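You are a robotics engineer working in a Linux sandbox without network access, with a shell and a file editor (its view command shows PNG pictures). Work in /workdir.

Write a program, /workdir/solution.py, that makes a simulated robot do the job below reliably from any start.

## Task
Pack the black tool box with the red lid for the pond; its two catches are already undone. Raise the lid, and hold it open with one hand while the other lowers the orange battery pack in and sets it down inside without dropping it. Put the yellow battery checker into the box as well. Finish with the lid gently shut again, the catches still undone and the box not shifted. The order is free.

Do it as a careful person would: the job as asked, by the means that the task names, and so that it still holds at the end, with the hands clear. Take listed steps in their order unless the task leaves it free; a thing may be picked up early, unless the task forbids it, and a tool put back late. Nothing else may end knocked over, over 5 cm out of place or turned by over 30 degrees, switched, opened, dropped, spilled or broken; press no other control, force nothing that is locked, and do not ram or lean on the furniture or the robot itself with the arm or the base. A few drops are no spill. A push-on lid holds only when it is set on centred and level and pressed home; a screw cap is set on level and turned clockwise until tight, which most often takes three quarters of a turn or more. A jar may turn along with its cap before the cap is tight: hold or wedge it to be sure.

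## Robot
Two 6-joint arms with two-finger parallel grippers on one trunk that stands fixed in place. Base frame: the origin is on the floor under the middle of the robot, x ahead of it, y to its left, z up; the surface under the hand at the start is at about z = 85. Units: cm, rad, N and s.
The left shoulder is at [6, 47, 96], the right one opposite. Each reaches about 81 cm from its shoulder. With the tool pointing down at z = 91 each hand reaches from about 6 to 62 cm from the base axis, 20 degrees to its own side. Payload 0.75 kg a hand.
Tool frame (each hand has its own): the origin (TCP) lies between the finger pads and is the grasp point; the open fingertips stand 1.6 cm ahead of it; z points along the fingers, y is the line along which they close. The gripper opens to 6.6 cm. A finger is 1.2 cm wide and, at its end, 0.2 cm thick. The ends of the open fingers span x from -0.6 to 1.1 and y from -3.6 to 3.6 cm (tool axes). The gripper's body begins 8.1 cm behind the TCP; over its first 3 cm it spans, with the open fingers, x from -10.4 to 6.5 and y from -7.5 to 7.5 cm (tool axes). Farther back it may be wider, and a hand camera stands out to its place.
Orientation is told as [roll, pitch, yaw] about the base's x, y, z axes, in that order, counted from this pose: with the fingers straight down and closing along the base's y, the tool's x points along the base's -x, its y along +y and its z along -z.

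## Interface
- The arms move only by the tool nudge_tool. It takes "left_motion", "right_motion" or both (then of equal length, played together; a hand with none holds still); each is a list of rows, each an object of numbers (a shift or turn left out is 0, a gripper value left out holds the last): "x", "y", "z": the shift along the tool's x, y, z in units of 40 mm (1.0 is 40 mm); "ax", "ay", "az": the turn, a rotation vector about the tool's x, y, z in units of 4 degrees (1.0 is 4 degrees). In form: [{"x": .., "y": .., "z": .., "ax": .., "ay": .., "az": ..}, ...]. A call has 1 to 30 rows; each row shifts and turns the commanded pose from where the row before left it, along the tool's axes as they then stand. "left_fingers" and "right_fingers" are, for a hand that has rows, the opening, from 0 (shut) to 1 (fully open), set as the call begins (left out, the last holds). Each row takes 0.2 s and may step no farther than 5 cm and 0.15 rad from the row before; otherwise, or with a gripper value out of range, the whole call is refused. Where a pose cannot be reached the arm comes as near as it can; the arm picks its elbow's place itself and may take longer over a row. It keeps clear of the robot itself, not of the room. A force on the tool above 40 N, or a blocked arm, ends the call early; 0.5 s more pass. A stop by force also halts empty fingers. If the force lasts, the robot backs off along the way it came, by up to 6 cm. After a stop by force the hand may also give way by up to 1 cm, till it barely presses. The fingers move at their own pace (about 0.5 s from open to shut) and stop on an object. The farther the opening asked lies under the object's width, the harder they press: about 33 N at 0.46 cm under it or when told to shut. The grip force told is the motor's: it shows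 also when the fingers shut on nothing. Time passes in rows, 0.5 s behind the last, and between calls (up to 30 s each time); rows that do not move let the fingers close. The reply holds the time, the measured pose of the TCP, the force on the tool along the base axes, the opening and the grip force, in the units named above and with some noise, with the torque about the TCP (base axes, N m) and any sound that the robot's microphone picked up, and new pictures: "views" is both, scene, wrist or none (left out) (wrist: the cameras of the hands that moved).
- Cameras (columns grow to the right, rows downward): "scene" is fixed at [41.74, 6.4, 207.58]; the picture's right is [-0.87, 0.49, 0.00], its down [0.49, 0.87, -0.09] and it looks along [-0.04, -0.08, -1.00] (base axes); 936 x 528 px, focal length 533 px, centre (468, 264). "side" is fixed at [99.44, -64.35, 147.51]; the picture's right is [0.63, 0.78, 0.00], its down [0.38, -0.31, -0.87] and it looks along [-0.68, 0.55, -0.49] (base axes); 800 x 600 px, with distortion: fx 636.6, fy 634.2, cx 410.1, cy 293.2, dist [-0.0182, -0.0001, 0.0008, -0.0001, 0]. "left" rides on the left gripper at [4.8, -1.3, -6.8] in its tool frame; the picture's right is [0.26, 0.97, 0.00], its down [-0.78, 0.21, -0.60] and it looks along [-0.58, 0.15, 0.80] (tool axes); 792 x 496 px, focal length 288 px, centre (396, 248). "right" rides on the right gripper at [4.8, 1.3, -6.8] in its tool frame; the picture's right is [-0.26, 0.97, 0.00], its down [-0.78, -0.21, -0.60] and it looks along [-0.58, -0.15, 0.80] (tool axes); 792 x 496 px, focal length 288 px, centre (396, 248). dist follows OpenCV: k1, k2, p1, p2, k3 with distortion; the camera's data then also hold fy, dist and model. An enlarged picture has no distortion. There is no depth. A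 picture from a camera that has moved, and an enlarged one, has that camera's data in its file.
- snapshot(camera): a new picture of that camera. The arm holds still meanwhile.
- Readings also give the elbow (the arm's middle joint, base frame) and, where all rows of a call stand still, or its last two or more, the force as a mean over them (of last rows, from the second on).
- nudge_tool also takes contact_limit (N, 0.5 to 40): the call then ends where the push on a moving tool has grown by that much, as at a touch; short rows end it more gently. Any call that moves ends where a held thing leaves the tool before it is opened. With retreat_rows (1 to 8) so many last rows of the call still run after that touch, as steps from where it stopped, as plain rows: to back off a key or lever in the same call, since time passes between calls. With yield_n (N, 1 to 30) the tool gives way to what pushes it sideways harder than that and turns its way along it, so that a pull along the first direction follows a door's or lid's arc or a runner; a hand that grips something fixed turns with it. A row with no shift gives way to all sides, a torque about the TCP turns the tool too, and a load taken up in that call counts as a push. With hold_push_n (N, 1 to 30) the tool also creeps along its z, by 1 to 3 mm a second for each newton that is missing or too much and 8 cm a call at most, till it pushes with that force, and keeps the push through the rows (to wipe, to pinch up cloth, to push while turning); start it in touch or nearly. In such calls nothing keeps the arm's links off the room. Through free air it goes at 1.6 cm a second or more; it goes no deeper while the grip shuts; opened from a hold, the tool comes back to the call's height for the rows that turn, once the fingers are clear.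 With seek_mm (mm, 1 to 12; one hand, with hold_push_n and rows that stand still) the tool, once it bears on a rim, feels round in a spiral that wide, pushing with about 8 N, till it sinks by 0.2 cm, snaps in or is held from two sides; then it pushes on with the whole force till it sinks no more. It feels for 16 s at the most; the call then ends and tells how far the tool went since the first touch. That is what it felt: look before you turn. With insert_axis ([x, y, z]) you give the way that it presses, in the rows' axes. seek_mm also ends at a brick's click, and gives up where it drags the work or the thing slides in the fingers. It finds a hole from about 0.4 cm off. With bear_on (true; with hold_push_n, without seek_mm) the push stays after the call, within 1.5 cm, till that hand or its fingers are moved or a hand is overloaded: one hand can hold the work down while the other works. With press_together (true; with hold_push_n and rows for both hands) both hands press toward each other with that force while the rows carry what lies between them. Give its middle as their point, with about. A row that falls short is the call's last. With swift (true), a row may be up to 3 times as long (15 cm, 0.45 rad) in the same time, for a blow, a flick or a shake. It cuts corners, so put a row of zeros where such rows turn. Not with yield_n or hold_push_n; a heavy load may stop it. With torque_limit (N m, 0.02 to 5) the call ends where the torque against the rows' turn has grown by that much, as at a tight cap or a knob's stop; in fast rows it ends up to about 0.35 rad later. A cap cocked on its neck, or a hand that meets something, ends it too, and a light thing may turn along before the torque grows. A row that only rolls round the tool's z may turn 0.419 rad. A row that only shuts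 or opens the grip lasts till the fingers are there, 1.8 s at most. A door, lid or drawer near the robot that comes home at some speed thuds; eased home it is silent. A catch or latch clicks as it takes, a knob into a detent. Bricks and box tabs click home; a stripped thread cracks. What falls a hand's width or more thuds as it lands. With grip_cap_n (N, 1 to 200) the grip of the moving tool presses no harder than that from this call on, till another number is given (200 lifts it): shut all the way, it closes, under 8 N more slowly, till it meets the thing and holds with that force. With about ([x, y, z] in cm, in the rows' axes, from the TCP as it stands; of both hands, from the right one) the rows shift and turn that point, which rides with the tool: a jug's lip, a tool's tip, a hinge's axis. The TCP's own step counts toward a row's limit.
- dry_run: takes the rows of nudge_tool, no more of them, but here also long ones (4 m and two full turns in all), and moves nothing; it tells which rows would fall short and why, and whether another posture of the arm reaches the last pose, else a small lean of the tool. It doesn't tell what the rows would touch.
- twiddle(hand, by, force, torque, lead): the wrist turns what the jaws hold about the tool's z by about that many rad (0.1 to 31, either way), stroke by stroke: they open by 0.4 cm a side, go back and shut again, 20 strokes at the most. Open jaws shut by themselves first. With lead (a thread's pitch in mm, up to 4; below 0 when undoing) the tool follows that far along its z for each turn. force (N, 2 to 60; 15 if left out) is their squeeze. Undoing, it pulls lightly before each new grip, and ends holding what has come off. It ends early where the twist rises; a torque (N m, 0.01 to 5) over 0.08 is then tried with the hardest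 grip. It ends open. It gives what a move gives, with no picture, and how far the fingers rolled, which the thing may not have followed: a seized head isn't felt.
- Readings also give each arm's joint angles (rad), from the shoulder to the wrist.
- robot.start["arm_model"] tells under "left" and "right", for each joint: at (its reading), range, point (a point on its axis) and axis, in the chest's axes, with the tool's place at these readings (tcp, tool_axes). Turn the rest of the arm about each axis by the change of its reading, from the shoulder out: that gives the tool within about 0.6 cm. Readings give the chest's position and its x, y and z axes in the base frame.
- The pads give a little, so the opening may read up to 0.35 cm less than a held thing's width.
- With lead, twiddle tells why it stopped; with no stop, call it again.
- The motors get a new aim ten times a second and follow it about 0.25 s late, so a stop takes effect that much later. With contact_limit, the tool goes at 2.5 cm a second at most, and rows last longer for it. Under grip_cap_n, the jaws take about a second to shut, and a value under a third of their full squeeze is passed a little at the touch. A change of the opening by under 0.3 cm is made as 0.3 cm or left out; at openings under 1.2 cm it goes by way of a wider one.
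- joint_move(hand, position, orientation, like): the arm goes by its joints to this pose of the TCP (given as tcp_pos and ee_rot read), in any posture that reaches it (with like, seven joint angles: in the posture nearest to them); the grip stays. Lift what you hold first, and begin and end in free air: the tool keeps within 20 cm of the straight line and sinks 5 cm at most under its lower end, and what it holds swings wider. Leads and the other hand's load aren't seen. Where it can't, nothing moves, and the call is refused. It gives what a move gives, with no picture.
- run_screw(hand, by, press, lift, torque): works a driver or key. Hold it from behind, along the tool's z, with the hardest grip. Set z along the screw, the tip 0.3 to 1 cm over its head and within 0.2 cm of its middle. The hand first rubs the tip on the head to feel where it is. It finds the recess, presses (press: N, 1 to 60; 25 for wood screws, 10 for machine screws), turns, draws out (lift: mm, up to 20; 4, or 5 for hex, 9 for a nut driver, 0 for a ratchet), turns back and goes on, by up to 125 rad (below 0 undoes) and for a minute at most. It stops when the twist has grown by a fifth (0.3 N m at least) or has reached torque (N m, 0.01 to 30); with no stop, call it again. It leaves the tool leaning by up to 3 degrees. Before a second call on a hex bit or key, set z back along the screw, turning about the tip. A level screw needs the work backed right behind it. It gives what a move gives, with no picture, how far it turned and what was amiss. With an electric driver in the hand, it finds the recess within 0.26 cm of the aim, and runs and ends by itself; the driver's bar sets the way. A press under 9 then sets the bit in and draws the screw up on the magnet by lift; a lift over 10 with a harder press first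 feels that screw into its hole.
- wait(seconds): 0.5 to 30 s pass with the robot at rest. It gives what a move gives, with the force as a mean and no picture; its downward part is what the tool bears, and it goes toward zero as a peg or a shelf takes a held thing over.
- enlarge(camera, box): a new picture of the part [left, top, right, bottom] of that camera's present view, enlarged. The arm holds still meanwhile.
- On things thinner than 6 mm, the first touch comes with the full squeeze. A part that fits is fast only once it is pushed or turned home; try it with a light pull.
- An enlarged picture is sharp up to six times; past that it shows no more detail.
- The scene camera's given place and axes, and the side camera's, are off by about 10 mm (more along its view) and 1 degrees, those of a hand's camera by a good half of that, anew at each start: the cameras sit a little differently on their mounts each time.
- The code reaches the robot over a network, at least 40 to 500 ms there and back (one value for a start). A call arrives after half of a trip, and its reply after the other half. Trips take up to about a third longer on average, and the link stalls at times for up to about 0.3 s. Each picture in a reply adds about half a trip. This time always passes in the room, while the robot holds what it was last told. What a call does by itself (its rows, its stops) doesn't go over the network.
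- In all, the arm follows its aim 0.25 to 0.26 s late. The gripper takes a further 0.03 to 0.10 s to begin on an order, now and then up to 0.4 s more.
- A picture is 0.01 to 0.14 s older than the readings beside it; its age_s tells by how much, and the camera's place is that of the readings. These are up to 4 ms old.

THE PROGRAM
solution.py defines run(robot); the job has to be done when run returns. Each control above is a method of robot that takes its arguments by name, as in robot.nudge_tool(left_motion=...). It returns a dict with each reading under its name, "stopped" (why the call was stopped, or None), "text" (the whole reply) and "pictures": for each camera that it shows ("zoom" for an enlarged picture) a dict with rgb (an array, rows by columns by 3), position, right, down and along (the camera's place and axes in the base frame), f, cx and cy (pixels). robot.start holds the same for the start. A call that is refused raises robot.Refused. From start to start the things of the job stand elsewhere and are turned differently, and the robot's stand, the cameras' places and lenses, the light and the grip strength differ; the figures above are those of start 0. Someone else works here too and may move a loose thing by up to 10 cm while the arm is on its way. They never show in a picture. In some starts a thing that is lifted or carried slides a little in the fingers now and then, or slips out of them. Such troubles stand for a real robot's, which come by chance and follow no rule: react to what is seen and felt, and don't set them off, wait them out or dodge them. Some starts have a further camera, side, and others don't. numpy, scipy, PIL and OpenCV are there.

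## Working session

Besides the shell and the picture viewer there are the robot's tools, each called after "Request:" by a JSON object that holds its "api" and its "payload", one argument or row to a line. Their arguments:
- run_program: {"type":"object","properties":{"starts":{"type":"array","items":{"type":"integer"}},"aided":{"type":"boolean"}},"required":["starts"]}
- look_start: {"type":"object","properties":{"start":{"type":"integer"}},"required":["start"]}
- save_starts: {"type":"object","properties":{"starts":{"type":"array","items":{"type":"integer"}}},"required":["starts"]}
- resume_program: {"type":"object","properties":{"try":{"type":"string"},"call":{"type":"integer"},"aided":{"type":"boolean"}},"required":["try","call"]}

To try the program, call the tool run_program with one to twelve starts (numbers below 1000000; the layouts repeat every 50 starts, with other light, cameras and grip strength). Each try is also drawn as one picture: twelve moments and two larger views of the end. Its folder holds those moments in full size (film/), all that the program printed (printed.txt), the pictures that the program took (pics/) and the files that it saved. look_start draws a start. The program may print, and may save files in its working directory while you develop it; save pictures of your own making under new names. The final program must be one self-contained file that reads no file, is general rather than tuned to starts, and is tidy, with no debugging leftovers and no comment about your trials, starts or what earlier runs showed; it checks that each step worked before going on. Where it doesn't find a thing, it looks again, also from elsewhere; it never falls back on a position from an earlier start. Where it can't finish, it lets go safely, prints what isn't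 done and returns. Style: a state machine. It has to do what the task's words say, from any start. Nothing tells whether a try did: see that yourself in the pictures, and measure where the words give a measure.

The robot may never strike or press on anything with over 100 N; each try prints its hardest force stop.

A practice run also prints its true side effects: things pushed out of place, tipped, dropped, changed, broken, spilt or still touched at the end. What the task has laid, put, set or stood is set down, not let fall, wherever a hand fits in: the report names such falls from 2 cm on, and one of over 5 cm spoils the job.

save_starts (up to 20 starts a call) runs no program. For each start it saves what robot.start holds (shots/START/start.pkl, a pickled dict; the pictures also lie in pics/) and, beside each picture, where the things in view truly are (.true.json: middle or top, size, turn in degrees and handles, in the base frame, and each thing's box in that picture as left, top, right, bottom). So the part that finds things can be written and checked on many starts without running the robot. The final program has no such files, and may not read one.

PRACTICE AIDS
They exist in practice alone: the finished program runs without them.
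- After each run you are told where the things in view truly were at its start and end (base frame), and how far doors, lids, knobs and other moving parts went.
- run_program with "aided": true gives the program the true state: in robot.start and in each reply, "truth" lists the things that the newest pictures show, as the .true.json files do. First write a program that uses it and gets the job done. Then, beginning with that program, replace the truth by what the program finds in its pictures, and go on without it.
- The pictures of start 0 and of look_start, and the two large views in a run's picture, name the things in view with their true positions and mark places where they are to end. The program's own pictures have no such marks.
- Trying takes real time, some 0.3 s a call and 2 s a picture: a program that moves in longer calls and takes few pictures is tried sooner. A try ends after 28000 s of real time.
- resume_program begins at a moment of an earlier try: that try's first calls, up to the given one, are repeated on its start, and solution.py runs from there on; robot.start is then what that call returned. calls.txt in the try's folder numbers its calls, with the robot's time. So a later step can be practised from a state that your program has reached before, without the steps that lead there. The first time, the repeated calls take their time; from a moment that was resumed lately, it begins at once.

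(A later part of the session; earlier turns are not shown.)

```bash
cd /workdir; ls; ls dev; wc -l dev/p*.py dev/debug.py; cat dev/p1_geom.py dev/p2_shapes.py
```

```text
dev
pics
runs
shots
solution.py
start0
a.jpg
an1.py
an2.py
an3.py
an4.py
an5.py
an6.py
an7.py
an8.py
c1.py
c2.py
c3.py
c4.py
c5.py
c6.py
cams.pkl
collect.py
debug.py
exp1.py
exp2.py
exp_common.py
fit0.py
fr.py
lib.py
m0.jpg
m16.jpg
m24.jpg
m32.jpg
m8.jpg
mont.py
p1_geom.py
p2_shapes.py
p3_vision.py
p4_belief.py
p5_arm.py
p6_plan.py
p7_job.py
stub.py
util.py
views.pkl
  134 dev/p1_geom.py
   74 dev/p2_shapes.py
  320 dev/p3_vision.py
   79 dev/p4_belief.py
  127 dev/p5_arm.py
  317 dev/p6_plan.py
  376 dev/p7_job.py
   89 dev/debug.py
 1516 total
import numpy as np
import cv2
from scipy.ndimage import map_coordinates
from scipy.sparse import csr_matrix
from scipy.sparse.csgraph import dijkstra
from scipy.spatial.transform import Rotation

# ---------------------------------------------------------------- geometry (cm, rad)

BENCH_Z = 85.0


def rot(axis, angle):
    """Rotation matrices about the x (0), y (1) or z (2) axis."""
    angle = np.asarray(angle, float)
    i, j = (axis + 1) % 3, (axis + 2) % 3
    m = np.zeros(angle.shape + (3, 3))
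    m[..., axis, axis] = 1
    m[..., i, i] = m[..., j, j] = np.cos(angle)
    m[..., j, i] = np.sin(angle)
    m[..., i, j] = -np.sin(angle)
    return m


def frame(r=np.eye(3), p=(0, 0, 0)):
    """4 x 4 poses from rotations and positions."""
    r, p = np.asarray(r, float), np.asarray(p, float)
    t = np.zeros(np.broadcast_shapes(r.shape[:-2], p.shape[:-1]) + (4, 4))
    t[..., :3, :3], t[..., :3, 3], t[..., 3, 3] = r, p, 1
    return t


def shift(x=0.0, y=0.0, z=0.0):
    return frame(p=np.stack(np.broadcast_arrays(x, y, z), -1))


def inv(t):
    r = np.swapaxes(t[..., :3, :3], -1, -2)
    return frame(r, -(r @ t[..., :3, 3:])[..., 0])


def apply(t, points):
    """Points (n x 3) carried by one pose or by many."""
    return points @ np.swapaxes(t[..., :3, :3], -1, -2) + t[..., None, :3, 3]


def twist(v):
    """The pose with rotation vector v[:3] and position v[3:6]."""
    return frame(Rotation.from_rotvec(v[:3]).as_matrix(), v[3:6])


def untwist(t):
    return np.concatenate([Rotation.from_matrix(t[:3, :3]).as_rotvec(), t[:3, 3]])


def blend(a, b, s):
    """The pose a part s of the way from a to b."""
    return a @ twist(s * untwist(inv(a) @ b))


def gap(a, b):
    """Distance and angle between two poses."""
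    v = untwist(inv(a) @ b)
    return np.linalg.norm(v[3:]), np.linalg.norm(v[:3])


def wrap(angle, period=2 * np.pi):
    return (angle + period / 2) % period - period / 2


def yaw_of(t):
    return np.arctan2(t[..., 1, 0], t[..., 0, 0])


def on_bench(x, y, yaw):
    return frame(rot(2, yaw), np.stack(np.broadcast_arrays(x, y, BENCH_Z), -1))


def pointing(heading, dip, roll=0.0):
    """Tool axes with the fingers toward heading, dip under the level, closing level at roll 0."""
    return rot(2, heading) @ rot(1, np.pi / 2 + np.asarray(dip)) @ rot(2, roll)


class Kinematics:
    """One arm. Angles: waist, shoulder, elbow, forearm roll, wrist pitch, wrist roll."""

    UPPER, FORE, HAND, CRANK = 30.59, 30.0, 20.0, 0.196
    LOW = np.array([-3.0, -1.7, 0.75, -2.95, -1.75, -2.95])
    HIGH = np.array([3.0, 1.15, 2.75, 2.95, 2.1, 2.95])

    def __init__(self, start, hand):
        model = start["arm_model"][hand]
        self.shoulder = np.add(start["chest position"], model["point"][1])
        sign = np.sign(model["axis"][0][2])
        self.signs = np.array([sign, 1, 1, sign, 1, sign])

    def from_readings(self, angles):
        return np.delete(np.array(angles, float), 2) * self.signs

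    def chain(self, q):
        """Elbow, wrist and tool pose at the angles q."""
        waist = rot(2, q[..., 0])
        elbow = self.shoulder + self.UPPER * (waist @ rot(1, q[..., 1] + self.CRANK))[..., 2]
        fore = waist @ rot(1, q[..., 1] + q[..., 2])
        wrist = elbow + self.FORE * fore[..., 2]
        r = fore @ rot(2, q[..., 3]) @ rot(1, q[..., 4]) @ rot(2, q[..., 5])
        return elbow, wrist, frame(r, wrist + self.HAND * r[..., 2])

    def forward(self, q):
        return self.chain(q)[2]

    def inverse(self, t, bend=1):
        """Angles for tool poses; bend is the sign of the wrist pitch. Out of reach, the elbow is straight."""
        d = t[..., :3, 3] - self.HAND * t[..., :3, 2] - self.shoulder
        a, b = self.UPPER, self.FORE
        waist = np.arctan2(d[..., 1], d[..., 0])
        fold = np.arccos(np.clip(((d ** 2).sum(-1) - a * a - b * b) / (2 * a * b), -1, 1))
        upper = (np.arctan2(np.hypot(d[..., 0], d[..., 1]), d[..., 2])
                 - np.arctan2(b * np.sin(fold), a + b * np.cos(fold)))
        m = np.swapaxes(rot(2, waist) @ rot(1, upper + fold), -1, -2) @ t[..., :3, :3]
        return np.stack([waist, upper - self.CRANK, fold + self.CRANK,
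                         np.arctan2(bend * m[..., 1, 2], bend * m[..., 0, 2]),
                         bend * np.arccos(np.clip(m[..., 2, 2], -1, 1)),
                         np.arctan2(bend * m[..., 2, 1], -bend * m[..., 2, 0])], -1)

    def leeway(self, q):
        """How far the angles are from the joints' ends."""
        return np.minimum(q - self.LOW, self.HIGH - q).min(-1)

    def slack(self, q):
        """How far the angles are from the joints' ends and from a straight wrist."""
        return np.minimum(self.leeway(q), np.abs(q[..., 4]) - 0.3)



# ---------------------------------------------------------------- shapes
# Box frame: origin on the bench under the box's middle, x toward the catches, y along the hinge.

HALF_DEPTH, HALF_LENGTH, RIM, LID_TOP = 10.2, 20.0, 12.35, 18.15
WALL, FLOOR = 0.5, 0.5
HINGE = np.array([-10.55, 0.0, 12.4])
LIP_FRONT, LIP_UNDER, LIP_HALF = 11.75, 12.75, 3.5
BAR_HALF, BAR_TOP = 7.15, 21.25


def span(x0, x1, y0, y1, z0, z1):
    return np.array([[x0, y0, z0], [x1, y1, z1]], float)


BODY = span(-HALF_DEPTH, HALF_DEPTH, -HALF_LENGTH, HALF_LENGTH, 0, RIM)
LID = span(-HALF_DEPTH, HALF_DEPTH, -HALF_LENGTH, HALF_LENGTH, RIM + 0.05, LID_TOP)
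LIP = span(HALF_DEPTH - 0.3, LIP_FRONT, -LIP_HALF, LIP_HALF, LIP_UNDER, LIP_UNDER + 0.9)
BAR = span(-0.88, 0.88, -BAR_HALF, BAR_HALF, BAR_TOP - 1.0, BAR_TOP)
POSTS = [span(-0.92, 0.92, y, y + 0.95, LID_TOP, BAR_TOP - 1.0) for y in (-7.2, 6.25)]
KEEPERS = [span(HALF_DEPTH - 0.3, 11.6, y, y + 3.4, 12.5, 13.5) for y in (-12.9, 9.5)]
CATCHES = [span(HALF_DEPTH, 16.2, y, y + 4.4, 7.0, 10.6) for y in (-13.4, 9.0)]
WALLS = [span(-HALF_DEPTH, WALL - HALF_DEPTH, -HALF_LENGTH, HALF_LENGTH, 0, RIM),
         span(HALF_DEPTH - WALL, HALF_DEPTH, -HALF_LENGTH, HALF_LENGTH, 0, RIM),
         span(-HALF_DEPTH, HALF_DEPTH, -HALF_LENGTH, WALL - HALF_LENGTH, 0, RIM),
         span(-HALF_DEPTH, HALF_DEPTH, HALF_LENGTH - WALL, HALF_LENGTH, 0, RIM)]

LID_FRONT = span(HALF_DEPTH - 0.3, LIP_FRONT, -13, 13, 12.5, 13.7)
HANDLE = span(-0.9, 0.9, -7.2, 7.2, LID_TOP, BAR_TOP)

FULL_OPENING, TIP = 6.6, 1.6
# Balls (x, y, z, radius) that cover a finger, counted from its pad, and the rest of the hand.
FINGER = np.array([[0.2, 0.1, 1.1, 0.55], [0.2, 0.35, 0.0, 0.95], [-0.4, 0.75, -1.7, 1.0], [0.8, 0.75, -1.7, 1.0],
                   [-1.2, 1.2, -3.7, 1.3], [1.4, 1.2, -3.7, 1.3], [-1.1, 1.3, -5.7, 1.3], [1.3, 1.3, -5.7, 1.3]])
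PALM = np.array([[x, y, -8.4, 1.9] for x in (-1, 1) for y in (-6, -2, 2, 6)]
                + [[5.3, 0, -7.8, 2.0], [-8.4, 0, -10.8, 3.1], [-5, 0, -12, 1.8],
                   [-1, 0, -12, 3.2], [0, 0, -16, 3.2], [0, 0, -20, 3.7]])


def lid_swing(angle):
    """What opening the lid by this angle does to points in the box frame."""
    return frame(p=HINGE) @ frame(rot(1, -np.asarray(angle, float))) @ frame(p=-HINGE)


def finger_balls(width):
    one = FINGER + [0, width / 2, 0, 0]
    return np.vstack([one, one * [1, -1, 1, 1]])


def distance_to(points, pose, block):
    """Signed distance of points (... x n x 3) from a block that stands in the frame pose."""
    d = np.abs(apply(inv(pose), points) - block.mean(0)) - (block[1] - block[0]) / 2
    return np.linalg.norm(np.maximum(d, 0), axis=-1) + np.minimum(d.max(-1), 0)


def arm_balls(kin, q):
    """Centres and radii of balls that cover the arm's links and its hand without the fingers."""
    elbow, wrist, tool = kin.chain(q)
    s = np.linspace(0, 0.88, 8)[:, None]
    fore = elbow[..., None, :] * (1 - s) + wrist[..., None, :] * s
    s = np.linspace(0.2, 0.85, 4)[:, None]
    upper = kin.shoulder * (1 - s) + elbow[..., None, :] * s
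    centres = np.concatenate([apply(tool, PALM[:, :3]), fore, upper], -2)
    return centres, np.concatenate([PALM[:, 3], [4.5, 3.5], np.full(6, 3.3), np.full(4, 4.5)])



FINGERS_FROM = len(PALM) + 12


def hand_balls(kin, q, width):
    centres, radii = arm_balls(kin, q)
    fingers = finger_balls(width)
    return np.concatenate([centres, apply(kin.forward(q), fingers[:, :3])], -2), np.concatenate([radii, fingers[:, 3]])
```

```bash
cd /workdir; cat dev/p3_vision.py dev/p4_belief.py
```

```text
# ---------------------------------------------------------------- seeing

class View:
    """A picture with its camera; free marks the pixels that the hand's own fingers don't cover."""

    def __init__(self, picture):
        self.rgb = picture["rgb"].astype(np.float32)
        self.f, self.centre = picture["f"], np.array([picture["cx"], picture["cy"]]) - 0.5
        u, _, v = np.linalg.svd(np.column_stack([picture["right"], picture["down"], picture["along"]]))
        self.pose = frame(u @ v, picture["position"])
        self.free = np.ones(self.rgb.shape[:2], np.uint8)

    def project(self, points):
        """Pixels of points given in the camera's frame."""
        return self.centre + self.f * points[..., :2] / np.maximum(points[..., 2:], 0.2)

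    def project_edges(self, pose, points, normals):
        """Pixels of a model's edge points, the normals' directions there, and which lie before the camera."""
        seen = apply(pose, points)
        pixels = self.project(seen)
        out = self.project(apply(pose, points + 0.01 * normals)) - pixels
        return pixels, out / (np.linalg.norm(out, axis=-1, keepdims=True) + 1e-12), seen[..., 2] > 2

    def on_level(self, pixels, z, pose):
        """Where the rays through pixels meet the level z when the camera has this pose."""
        rays = np.column_stack([(np.atleast_2d(pixels) - self.centre) / self.f,
                                np.ones(np.size(pixels) // 2)]) @ pose[:3, :3].T
        return pose[:3, 3] + rays * ((z - pose[2, 3]) / np.minimum(rays[:, 2:], -1e-3))

    def sample(self, image, pixels, order=1):
        return map_coordinates(image, [pixels[..., 1], pixels[..., 0]], order=order, cval=0)

    def outline(self, points):
        return cv2.convexHull(np.clip(self.project(points), -2e4, 2e4).round().astype(np.int32))

    def cover(self, points):
        """Mark the convex body with these corners (camera frame) as in the way."""
        cv2.fillConvexPoly(self.free, self.outline(points), 0)

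    def cover_balls(self, centres, radii):
        """Mark these balls (camera frame) as in the way."""
        height, width = self.free.shape
        pixels = np.indices((height // 4, width // 4))[::-1].transpose(1, 2, 0) * 4 + 1.5
        rays = np.dstack([(pixels - self.centre) / self.f, np.ones(pixels.shape[:2])])
        tangents = np.sqrt(np.maximum((centres ** 2).sum(1) - radii ** 2, 0))
        hit = (rays / np.linalg.norm(rays, axis=2, keepdims=True) @ centres.T > tangents).any(2)
        self.free[cv2.resize(hit.astype(np.uint8), (width, height), interpolation=cv2.INTER_NEAREST) > 0] = 0

    def smooth(self, sigma=0.8):
        return cv2.GaussianBlur(self.rgb, (0, 0), sigma).transpose(2, 0, 1)


def redness(view):
    r, g, b = view.smooth()
    return np.minimum(r - 2 * g + b, 1.5 * (r - b)) / (r + g + b + 90)


def corners(block):
    return np.array([[x, y, z] for x in block[:, 0] for y in block[:, 1] for z in block[:, 2]])


def ray_hits(block, eye, rays):
    """The part of each ray's length at which it enters the block, or infinity."""
    t = (block[:, None] - eye) / np.where(np.abs(rays) < 1e-9, 1e-9, rays)
    near, far = t.min(0).max(1), t.max(0).min(1)
    return np.where((near < far) & (near > 0), near, np.inf)


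def block_outline(block, radius, eye, step, flat_foot=False):
    """Points on the outline of a rounded block as seen from eye, and the outward normals there."""
    points, normals = [np.zeros((0, 3))], [np.zeros((0, 3))]
    for axis, (a, b) in enumerate([(1, 2), (0, 2), (0, 1)]):
        low, high = block[0, axis] + radius + 0.1, block[1, axis] - radius - 0.1
        along = np.linspace(low, high, max(3, int((high - low) / step)))
        for i, j in ((0, 0), (0, 1), (1, 0), (1, 1)):
            r = 0.05 if flat_foot and b == 2 and j == 0 else radius
            core, n = np.zeros(3), np.zeros(3)
            core[a], core[b] = block[i, a] + r * (1 - 2 * i), block[j, b] + r * (1 - 2 * j)
            n[a], n[b] = eye[b] - core[b], core[a] - eye[a]
            n *= np.sign(n[a] * (2 * i - 1)) / np.linalg.norm(n)
            if n[b] * (2 * j - 1) > 0:
                points.append(core + r * n + along[:, None] * np.eye(3)[axis])
                normals.append(np.tile(n, (len(along), 1)))
    return np.vstack(points), np.vstack(normals)


# Block, rounding, sampling step, whether it is red.
LID_PARTS = [(LID, 0.55, 0.8, True), (LIP, 0.2, 0.3, True), (BAR, 0.3, 0.5, False)] + [
    (post, 0.15, 0.3, False) for post in POSTS]


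def lid_edges(eye):
    """Borders of the lid's red as seen from eye (lid frame): points, and normals that lead out of the red."""
    blocks = [part[0] for part in LID_PARTS] + KEEPERS
    colours = np.array([part[3] for part in LID_PARTS] + [2, 2])
    fine = np.clip(np.linalg.norm(np.maximum(np.abs(eye - LID.mean(0)) - (LID[1] - LID[0]) / 2, 0)) / 20, 0.45, 1)
    points, normals = [], []
    for k, (block, radius, step, red) in enumerate(LID_PARTS):
        p, n = block_outline(block, radius, eye, fine * step, flat_foot=k == 0)
        others = [i for i in range(len(blocks)) if i != k]
        beside = np.array([ray_hits(blocks[i], eye, p + 0.25 * n - eye) for i in others])
        before = np.array([ray_hits(blocks[i], eye, p - 0.15 * n - eye) for i in others]).min(0)
        backdrop = np.where(np.isfinite(beside.min(0)), colours[others][beside.argmin(0)], 0)
        seen = (backdrop == (not red)) & (before > 1 - 0.4 / np.linalg.norm(p - eye, axis=1))
        points.append(p[seen])
        normals.append(n[seen] * (1 if red else -1))
    return np.vstack(points), np.vstack(normals)


def find_steps(view, image, pixels, directions, reach, least):
    """Along each direction, the place near the pixel where the image falls most steeply."""
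    s = np.linspace(-reach, reach, 2 * int(min(2 * reach, 30)) + 1)
    track = pixels[:, None] + s[:, None] * directions[:, None]
    wide = max(1.5, s[1] - s[0]) * directions[:, None]
    fall = view.sample(image, track - wide) - view.sample(image, track + wide)
    free = np.minimum(view.sample(view.free, track - wide, 0), view.sample(view.free, track + wide, 0))
    score = fall * free * (1 - 0.4 * (s / reach) ** 2)
    rows, k = np.arange(len(pixels)), np.clip(score.argmax(1), 1, len(s) - 2)
    left, mid, right = fall[rows, k - 1], fall[rows, k], fall[rows, k + 1]
    fine = np.clip((left - right) / np.minimum(2 * (left - 2 * mid + right), -1e-6), -0.5, 0.5)
    found = (score[rows, k] > least) & (mid >= np.maximum(left, right) - 0.1 * least)
    return s[k] + fine * (s[1] - s[0]), found, free[:, len(s) // 2] > 0


class Fit:
    """Fits a model's edges to a picture, near the pose guess (camera frame). x is the twist from
    there, with the covariance prior before and cov after; share is the part of the edges that agree."""

    def __init__(self, view, image, edges, guess, prior, x, reaches, least):
        weights = np.linalg.inv(prior)
        self.x, self.cov, self.count, self.share = np.array(x, float), prior, 0, 0.0
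        for reach in reaches:
            pose = guess @ twist(self.x)
            points, normals = edges(inv(pose)[:3, 3])
            pixels, out, ahead = view.project_edges(pose, points, normals)
            offset, found, free = find_steps(view, image, pixels, out, reach, least)
            found &= free & ahead
            if found.sum() < 8:
                self.count, self.share = 0, 0.0
                break
            slope = np.stack([((view.project(apply(guess @ twist(self.x + d), points)) - pixels) * out).sum(1)[found]
                              for d in 1e-4 * np.eye(6)], 1) / 1e-4
            offset, step = offset[found], np.zeros(6)
            noise = 0.5 + 0.12 * reach
            for scale in (4, 3, 2, 1.5, 1, 1):
                trust = (1 + ((offset - slope @ step) / (scale * noise)) ** 2) ** -1.5 / (6 * noise ** 2)
                self.cov = np.linalg.inv((slope.T * trust) @ slope + weights)
                step = self.cov @ ((slope.T * trust) @ offset - weights @ self.x)
            self.x += step
            self.count = int((np.abs(offset - slope @ step) < 2.5 * noise).sum())
            self.share = self.count / (free & ahead).sum()
        self.pose = guess @ twist(self.x)


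def search(view, image, edges, guess, prior, least, tries=500):
    """The best fit, begun from the poses among many likely ones that show most contrast along the edges."""
    points, normals = edges(inv(guess)[:3, 3])
    xs = np.random.default_rng(0).multivariate_normal(np.zeros(6), 1.5 * prior, tries, method="eigh")
    xs[0] = 0
    poses = guess @ frame(Rotation.from_rotvec(xs[:, :3]).as_matrix(), xs[:, 3:])
    pixels, out, ahead = view.project_edges(poses, points, normals)
    if not ahead[0].any():
        return Fit(view, image, edges, guess, prior, xs[0], [3], least)
    scatter = np.median(np.abs(((pixels - pixels[0]) * out[0]).sum(-1))[:, ahead[0]])
    wide = float(np.clip(0.8 * scatter, 3, 16))
    soft = cv2.GaussianBlur(image, (0, 0), wide / 2)
    fall = view.sample(soft, pixels - wide * out) - view.sample(soft, pixels + wide * out)
    free = view.sample(view.free, pixels - wide * out, 0) * view.sample(view.free, pixels + wide * out, 0)
    score = (np.tanh(fall / (3 * least)) * free * ahead).sum(1)
    reaches = [max(3.0, k * wide) for k in (1.8, 1.2, 0.8, 0.5, 0.3)] + [3.0]
    fits = [Fit(view, image, edges, guess, prior, xs[k], reaches, least) for k in [0, *np.argsort(-score)[:3]]]
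    return max(fits, key=lambda f: f.count - 0.5 * f.x @ np.linalg.solve(prior, f.x))


# A finger's outline as its hand's camera sees it: two ends of each edge, and roughly its outer side.
FINGER_EDGES = [([0.8, 0.21, 1.59], [1.58, 1.64, -2.04], [1, 1, 0.6], 22),
                ([-0.18, -0.02, 1.59], [-1.51, 0.34, -2.25], [-1, -1, 0.3], 22),
                ([0.7, -0.01, 1.65], [-0.15, -0.02, 1.61], [0, -0.3, 1], 8)]


def finger_edges(width):
    def edges(eye):
        points, normals = [], []
        for mirror in ([1, 1, 1], [1, -1, 1]):
            for a, b, side, count in FINGER_EDGES:
                p = (np.linspace(a, b, count + 1)[1:] + [0, width / 2, 0]) * mirror
                n = np.cross(p[-1] - p[0], p - eye)
                n *= (np.sign(n @ np.multiply(side, mirror)) / np.linalg.norm(n, axis=1))[:, None]
                points.append(p)
                normals.append(n)
        return np.vstack(points), np.vstack(normals)
    return edges


def finger_hulls(width, margin=0.15):
    """Corners of two convex bodies that hold the fingers."""
    levels = [(1.65 + margin, -0.3, 0.85, 0.0, 0.25), (-3.9, -2.2, 2.2, 0.3, 2.5), (-6.5, -2.2, 2.7, 0.3, 2.7)]
    one = np.array([[x, y + width / 2, z] for z, x0, x1, y0, y1 in levels
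                    for x in (x0 - margin, x1 + margin) for y in (y0 - margin, y1 + margin)])
    return one, one * [1, -1, 1]


def darkness(view):
    return -np.sqrt(view.smooth().mean(0) + 10)



def tints(view):
    """The logarithms of red over green and of green over blue."""
    r, g, b = view.smooth() + 14
    return np.log(r / g), np.log(g / b)


def orangeness(view):
    u, v = tints(view)
    return np.minimum.reduce([u + v, 4.5 * u - 0.4, 3.0 * v])


def yellowness(view):
    u, v = tints(view)
    return 2 * (v - 1.3 * np.abs(u)) + 0.2


def blobs(mask, close, thinnest):
    """The convex outlines and the areas of a mask's patches, with gaps closed, holes filled and thin parts cut off."""
    def contours(m):
        return cv2.findContours(m, cv2.RETR_EXTERNAL, cv2.CHAIN_APPROX_SIMPLE)[0]

    mask = cv2.morphologyEx(mask.astype(np.uint8), cv2.MORPH_CLOSE, np.ones((close, close), np.uint8))
    cv2.drawContours(mask, contours(mask), -1, 1, -1)
    mask = cv2.morphologyEx(mask, cv2.MORPH_OPEN, cv2.getStructuringElement(cv2.MORPH_ELLIPSE, (thinnest, thinnest)))
    return [(cv2.convexHull(c)[:, 0].astype(float), cv2.contourArea(c)) for c in contours(mask) if cv2.contourArea(c) > 15]


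def find_boxes(view, camera):
    """Places and turns of the red patches that match the shut lid, the best first. They may be turned end for end."""
    red, found = redness(view), []
    thinnest = 2 * int(3 * view.f / (camera[2, 3] - BENCH_Z - LID_TOP)) + 1
    for level in (0.03, 0.05, 0.08, 0.12, 0.17):
        for hull, area in blobs(red > level, 5, min(thinnest, 41)):
            outline = view.on_level(hull, BENCH_Z + LID_TOP - 2, camera)[:, :2].astype(np.float32)
            middle, sides, turn = cv2.minAreaRect(outline)
            error = (abs(max(sides) - 2 * HALF_LENGTH - 0.6) + abs(min(sides) - 2 * HALF_DEPTH - 1.5)
                     + 10 * (1 - area / cv2.contourArea(hull.astype(np.float32))))
            if error < 8:
                found.append((error, [*middle, np.radians(turn + 90 * (sides[0] > sides[1]))]))
    return [place for _, place in sorted(found)]


def standing_block(size):
    return span(-size[0] / 2, size[0] / 2, -size[1] / 2, size[1] / 2, 0, size[2])


def block_edges(size):
    return lambda eye: block_outline(standing_block(size), 0.35, eye, 0.25)


def match_block(view, camera, hull, size, z):
    """How well a block that stands at the height z can fill a patch's outline (0 to 1), and its place and turn."""
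    shape, patch = corners(standing_block(size - 0.25)), hull.astype(np.float32)
    picture = (np.array([[0, 0], [0, 1], [1, 1], [1, 0]]) * view.free.shape[::-1]).astype(np.float32)

    def middle(outline):
        moments = cv2.moments(outline)
        return view.on_level(np.array([moments["m10"], moments["m01"]]) / moments["m00"], z + size[2] / 2, camera)[0]

    aim, best = middle(patch), (0.0, None)
    for yaw in np.arange(18) * np.pi / 18:
        place = aim.copy()
        for _ in range(3):
            seen = apply(inv(camera) @ frame(rot(2, yaw), [*place[:2], z]), shape)
            area, outline = cv2.intersectConvexConvex(cv2.convexHull(view.project(seen).astype(np.float32)), picture)
            if area < 10:
                break
            shared = cv2.intersectConvexConvex(outline, patch)[0]
            best = max(best, (shared / (area + cv2.contourArea(patch) - shared), [*place[:2], yaw]), key=lambda b: b[0])
            place += aim - middle(outline)
    return best


def frontness(view, pose):
    """How much more the catches stand out at the box's front than at its back; pose is the box's, in the camera's frame."""
    x, y = np.meshgrid(np.linspace(12.2, 15.2, 6), [-0.8, 0, 0.8])
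    patch = np.column_stack([x.ravel(), y.ravel(), 9.4 - 0.33 * (x.ravel() - 10.5)])
    u, v = tints(view)
    colours, eye, signs = [3 * u, 3 * v, np.log(view.smooth().mean(0) + 20)], inv(pose)[:3, 3], []
    for face in (1, -1):
        contrasts = []
        for end in (-11.2, 11.2):
            points = (patch * [face, 1, 1] + np.outer([end, end - 4.5, end + 4.5], [0, 1, 0])[:, None]).reshape(-1, 3)
            pixels = view.project(apply(pose, points))
            hidden = ray_hits(span(-10.7, 10.7, -20, 20, 0, LID_TOP), eye, points - eye) < 1
            seen = ((view.sample(view.free, pixels, 0) > 0) & ~hidden).reshape(3, -1).all(0)
            if seen.sum() >= 6:
                means = np.array([view.sample(c, pixels).reshape(3, -1)[:, seen].mean(1) for c in colours]).T
                contrasts.append(min(0.8, np.linalg.norm(means[1:] - means[0], axis=1).min()))
        signs.append(sum(c - 0.2 for c in contrasts))
    return signs[0] - signs[1]


def clutter_map(view, camera, known):
    """A function that tells how far points are, seen from above, from all that isn't bare bench
    or one of the known bodies (their corners, base frame)."""
    u, v = tints(view)
    wood = (u > 0.02) & (u < 0.4) & (v > 0.06) & (u < 2.2 * v) & (view.smooth().mean(0) > 45)
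    wood = (wood | (view.smooth()[:2].min(0) > 225)).astype(np.uint8)
    for body in known:
        cv2.fillConvexPoly(wood, view.outline(apply(inv(camera), body)), 1)
    size = np.array([120, 200])
    origin = np.array([-20, -100])
    cells = np.indices(size).transpose(1, 2, 0) + origin
    pixels = view.project(apply(inv(camera), np.dstack([cells, np.full(size, BENCH_Z)])))
    bare = cv2.morphologyEx(cv2.medianBlur(view.sample(wood, pixels, 0), 3), cv2.MORPH_CLOSE, np.ones((3, 3), np.uint8))
    distance = cv2.distanceTransform(bare, cv2.DIST_L2, 5) - 0.5

    def clutter(points):
        cell = np.clip(np.rint(points[..., :2] - origin).astype(int), 0, size - 1)
        return distance[cell[..., 0], cell[..., 1]]
    return clutter

# ---------------------------------------------------------------- what is known, and how well

SLOTS = {"box": [30, 30, 3], "origin": [30, 30, 3], "lid": [1e-4], "pack": [30, 30, 3], "checker": [30, 30, 3],
         "scene": [0.013, 0.013, 0.013, 0.8, 0.8, 1.8]}
for _hand in ("left", "right"):
    SLOTS[_hand + " offsets"] = [0.018, 0.014, 0.014, 0.04, 0.035, 0.05]
    SLOTS[_hand + " play"] = [0.004, 0.006, 0.005, 0.007, 0.007, 0.009]
    SLOTS[_hand + " mount"] = [0.007, 0.007, 0.007, 0.35, 0.35, 0.6]


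class Belief:
    """A Kalman filter over the things' places and the errors of the cameras and the joints' readings."""

    def __init__(self):
        ends = np.cumsum([len(spread) for spread in SLOTS.values()])
        self.slot = {name: slice(end - len(SLOTS[name]), end) for name, end in zip(SLOTS, ends)}
        self.x = np.zeros(ends[-1])
        self.cov = np.diag(np.concatenate(list(SLOTS.values())) ** 2)

    def __getitem__(self, name):
        return self.x[self.slot[name]]

    def restart(self, name, value, spread):
        """Forget one entry and take it to be value, give or take spread."""
        k = self.slot[name]
        self.x[k] = value
        self.cov[k, :] = self.cov[:, k] = 0
        self.cov[k, k] = np.diag(np.square(spread))

    def loosen(self, name, spread):
        """Allow that an entry has changed by about this much."""
        k = self.slot[name]
        self.cov[k, k] += np.diag(np.square(spread))

    def copy(self, source, name):
        a, b = self.slot[source], self.slot[name]
        self.x[b] = self.x[a]
        self.cov[b, :] = self.cov[a, :]
        self.cov[:, b] = self.cov[:, a]

    def fade(self, name, keep):
        """Let an entry drift back toward zero; keep is the part of it that stays."""
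        k = self.slot[name]
        self.x[k] *= keep
        self.cov[k, :] *= keep[:, None]
        self.cov[:, k] *= keep
        self.cov[k, k] += np.diag((1 - keep ** 2) * np.square(SLOTS[name]))

    def place(self, name):
        """Pose of a thing's frame."""
        if name == "lid":
            return self.place("box") @ lid_swing(self["lid"][0])
        return on_bench(*self[name])

    def spread_of(self, pose_of):
        """pose_of(), its derivative by the entries, and its covariance."""
        pose, saved = pose_of(), self.x
        moved = []
        for d in 1e-5 * np.eye(len(saved)):
            self.x = saved + d
            moved.append(pose_of())
        self.x = saved
        steps = inv(pose) @ np.array(moved)
        slope = np.hstack([Rotation.from_matrix(steps[:, :3, :3]).as_rotvec(), steps[:, :3, 3]]).T / 1e-5
        return pose, slope, slope @ self.cov @ slope.T + np.diag([1e-6] * 3 + [1e-3] * 3)

    def observe(self, view, image, edges, pose_of, least, share, count=25):
        """Fit a model whose pose in the camera's frame is pose_of(); learn from the fit if it is good."""
        guess, slope, prior = self.spread_of(pose_of)
        fit = search(view, image, edges, guess, prior, least)
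        fit.good = fit.share >= share and fit.count >= count and fit.x @ np.linalg.solve(prior, fit.x) < 40
        if fit.good:
            gain = self.cov @ slope.T @ np.linalg.inv(prior)
            self.x = self.x + gain @ fit.x
            self.x = self.x + gain @ untwist(inv(pose_of()) @ fit.pose)
            self.cov = self.cov - gain @ (prior - fit.cov) @ gain.T
        return fit
```

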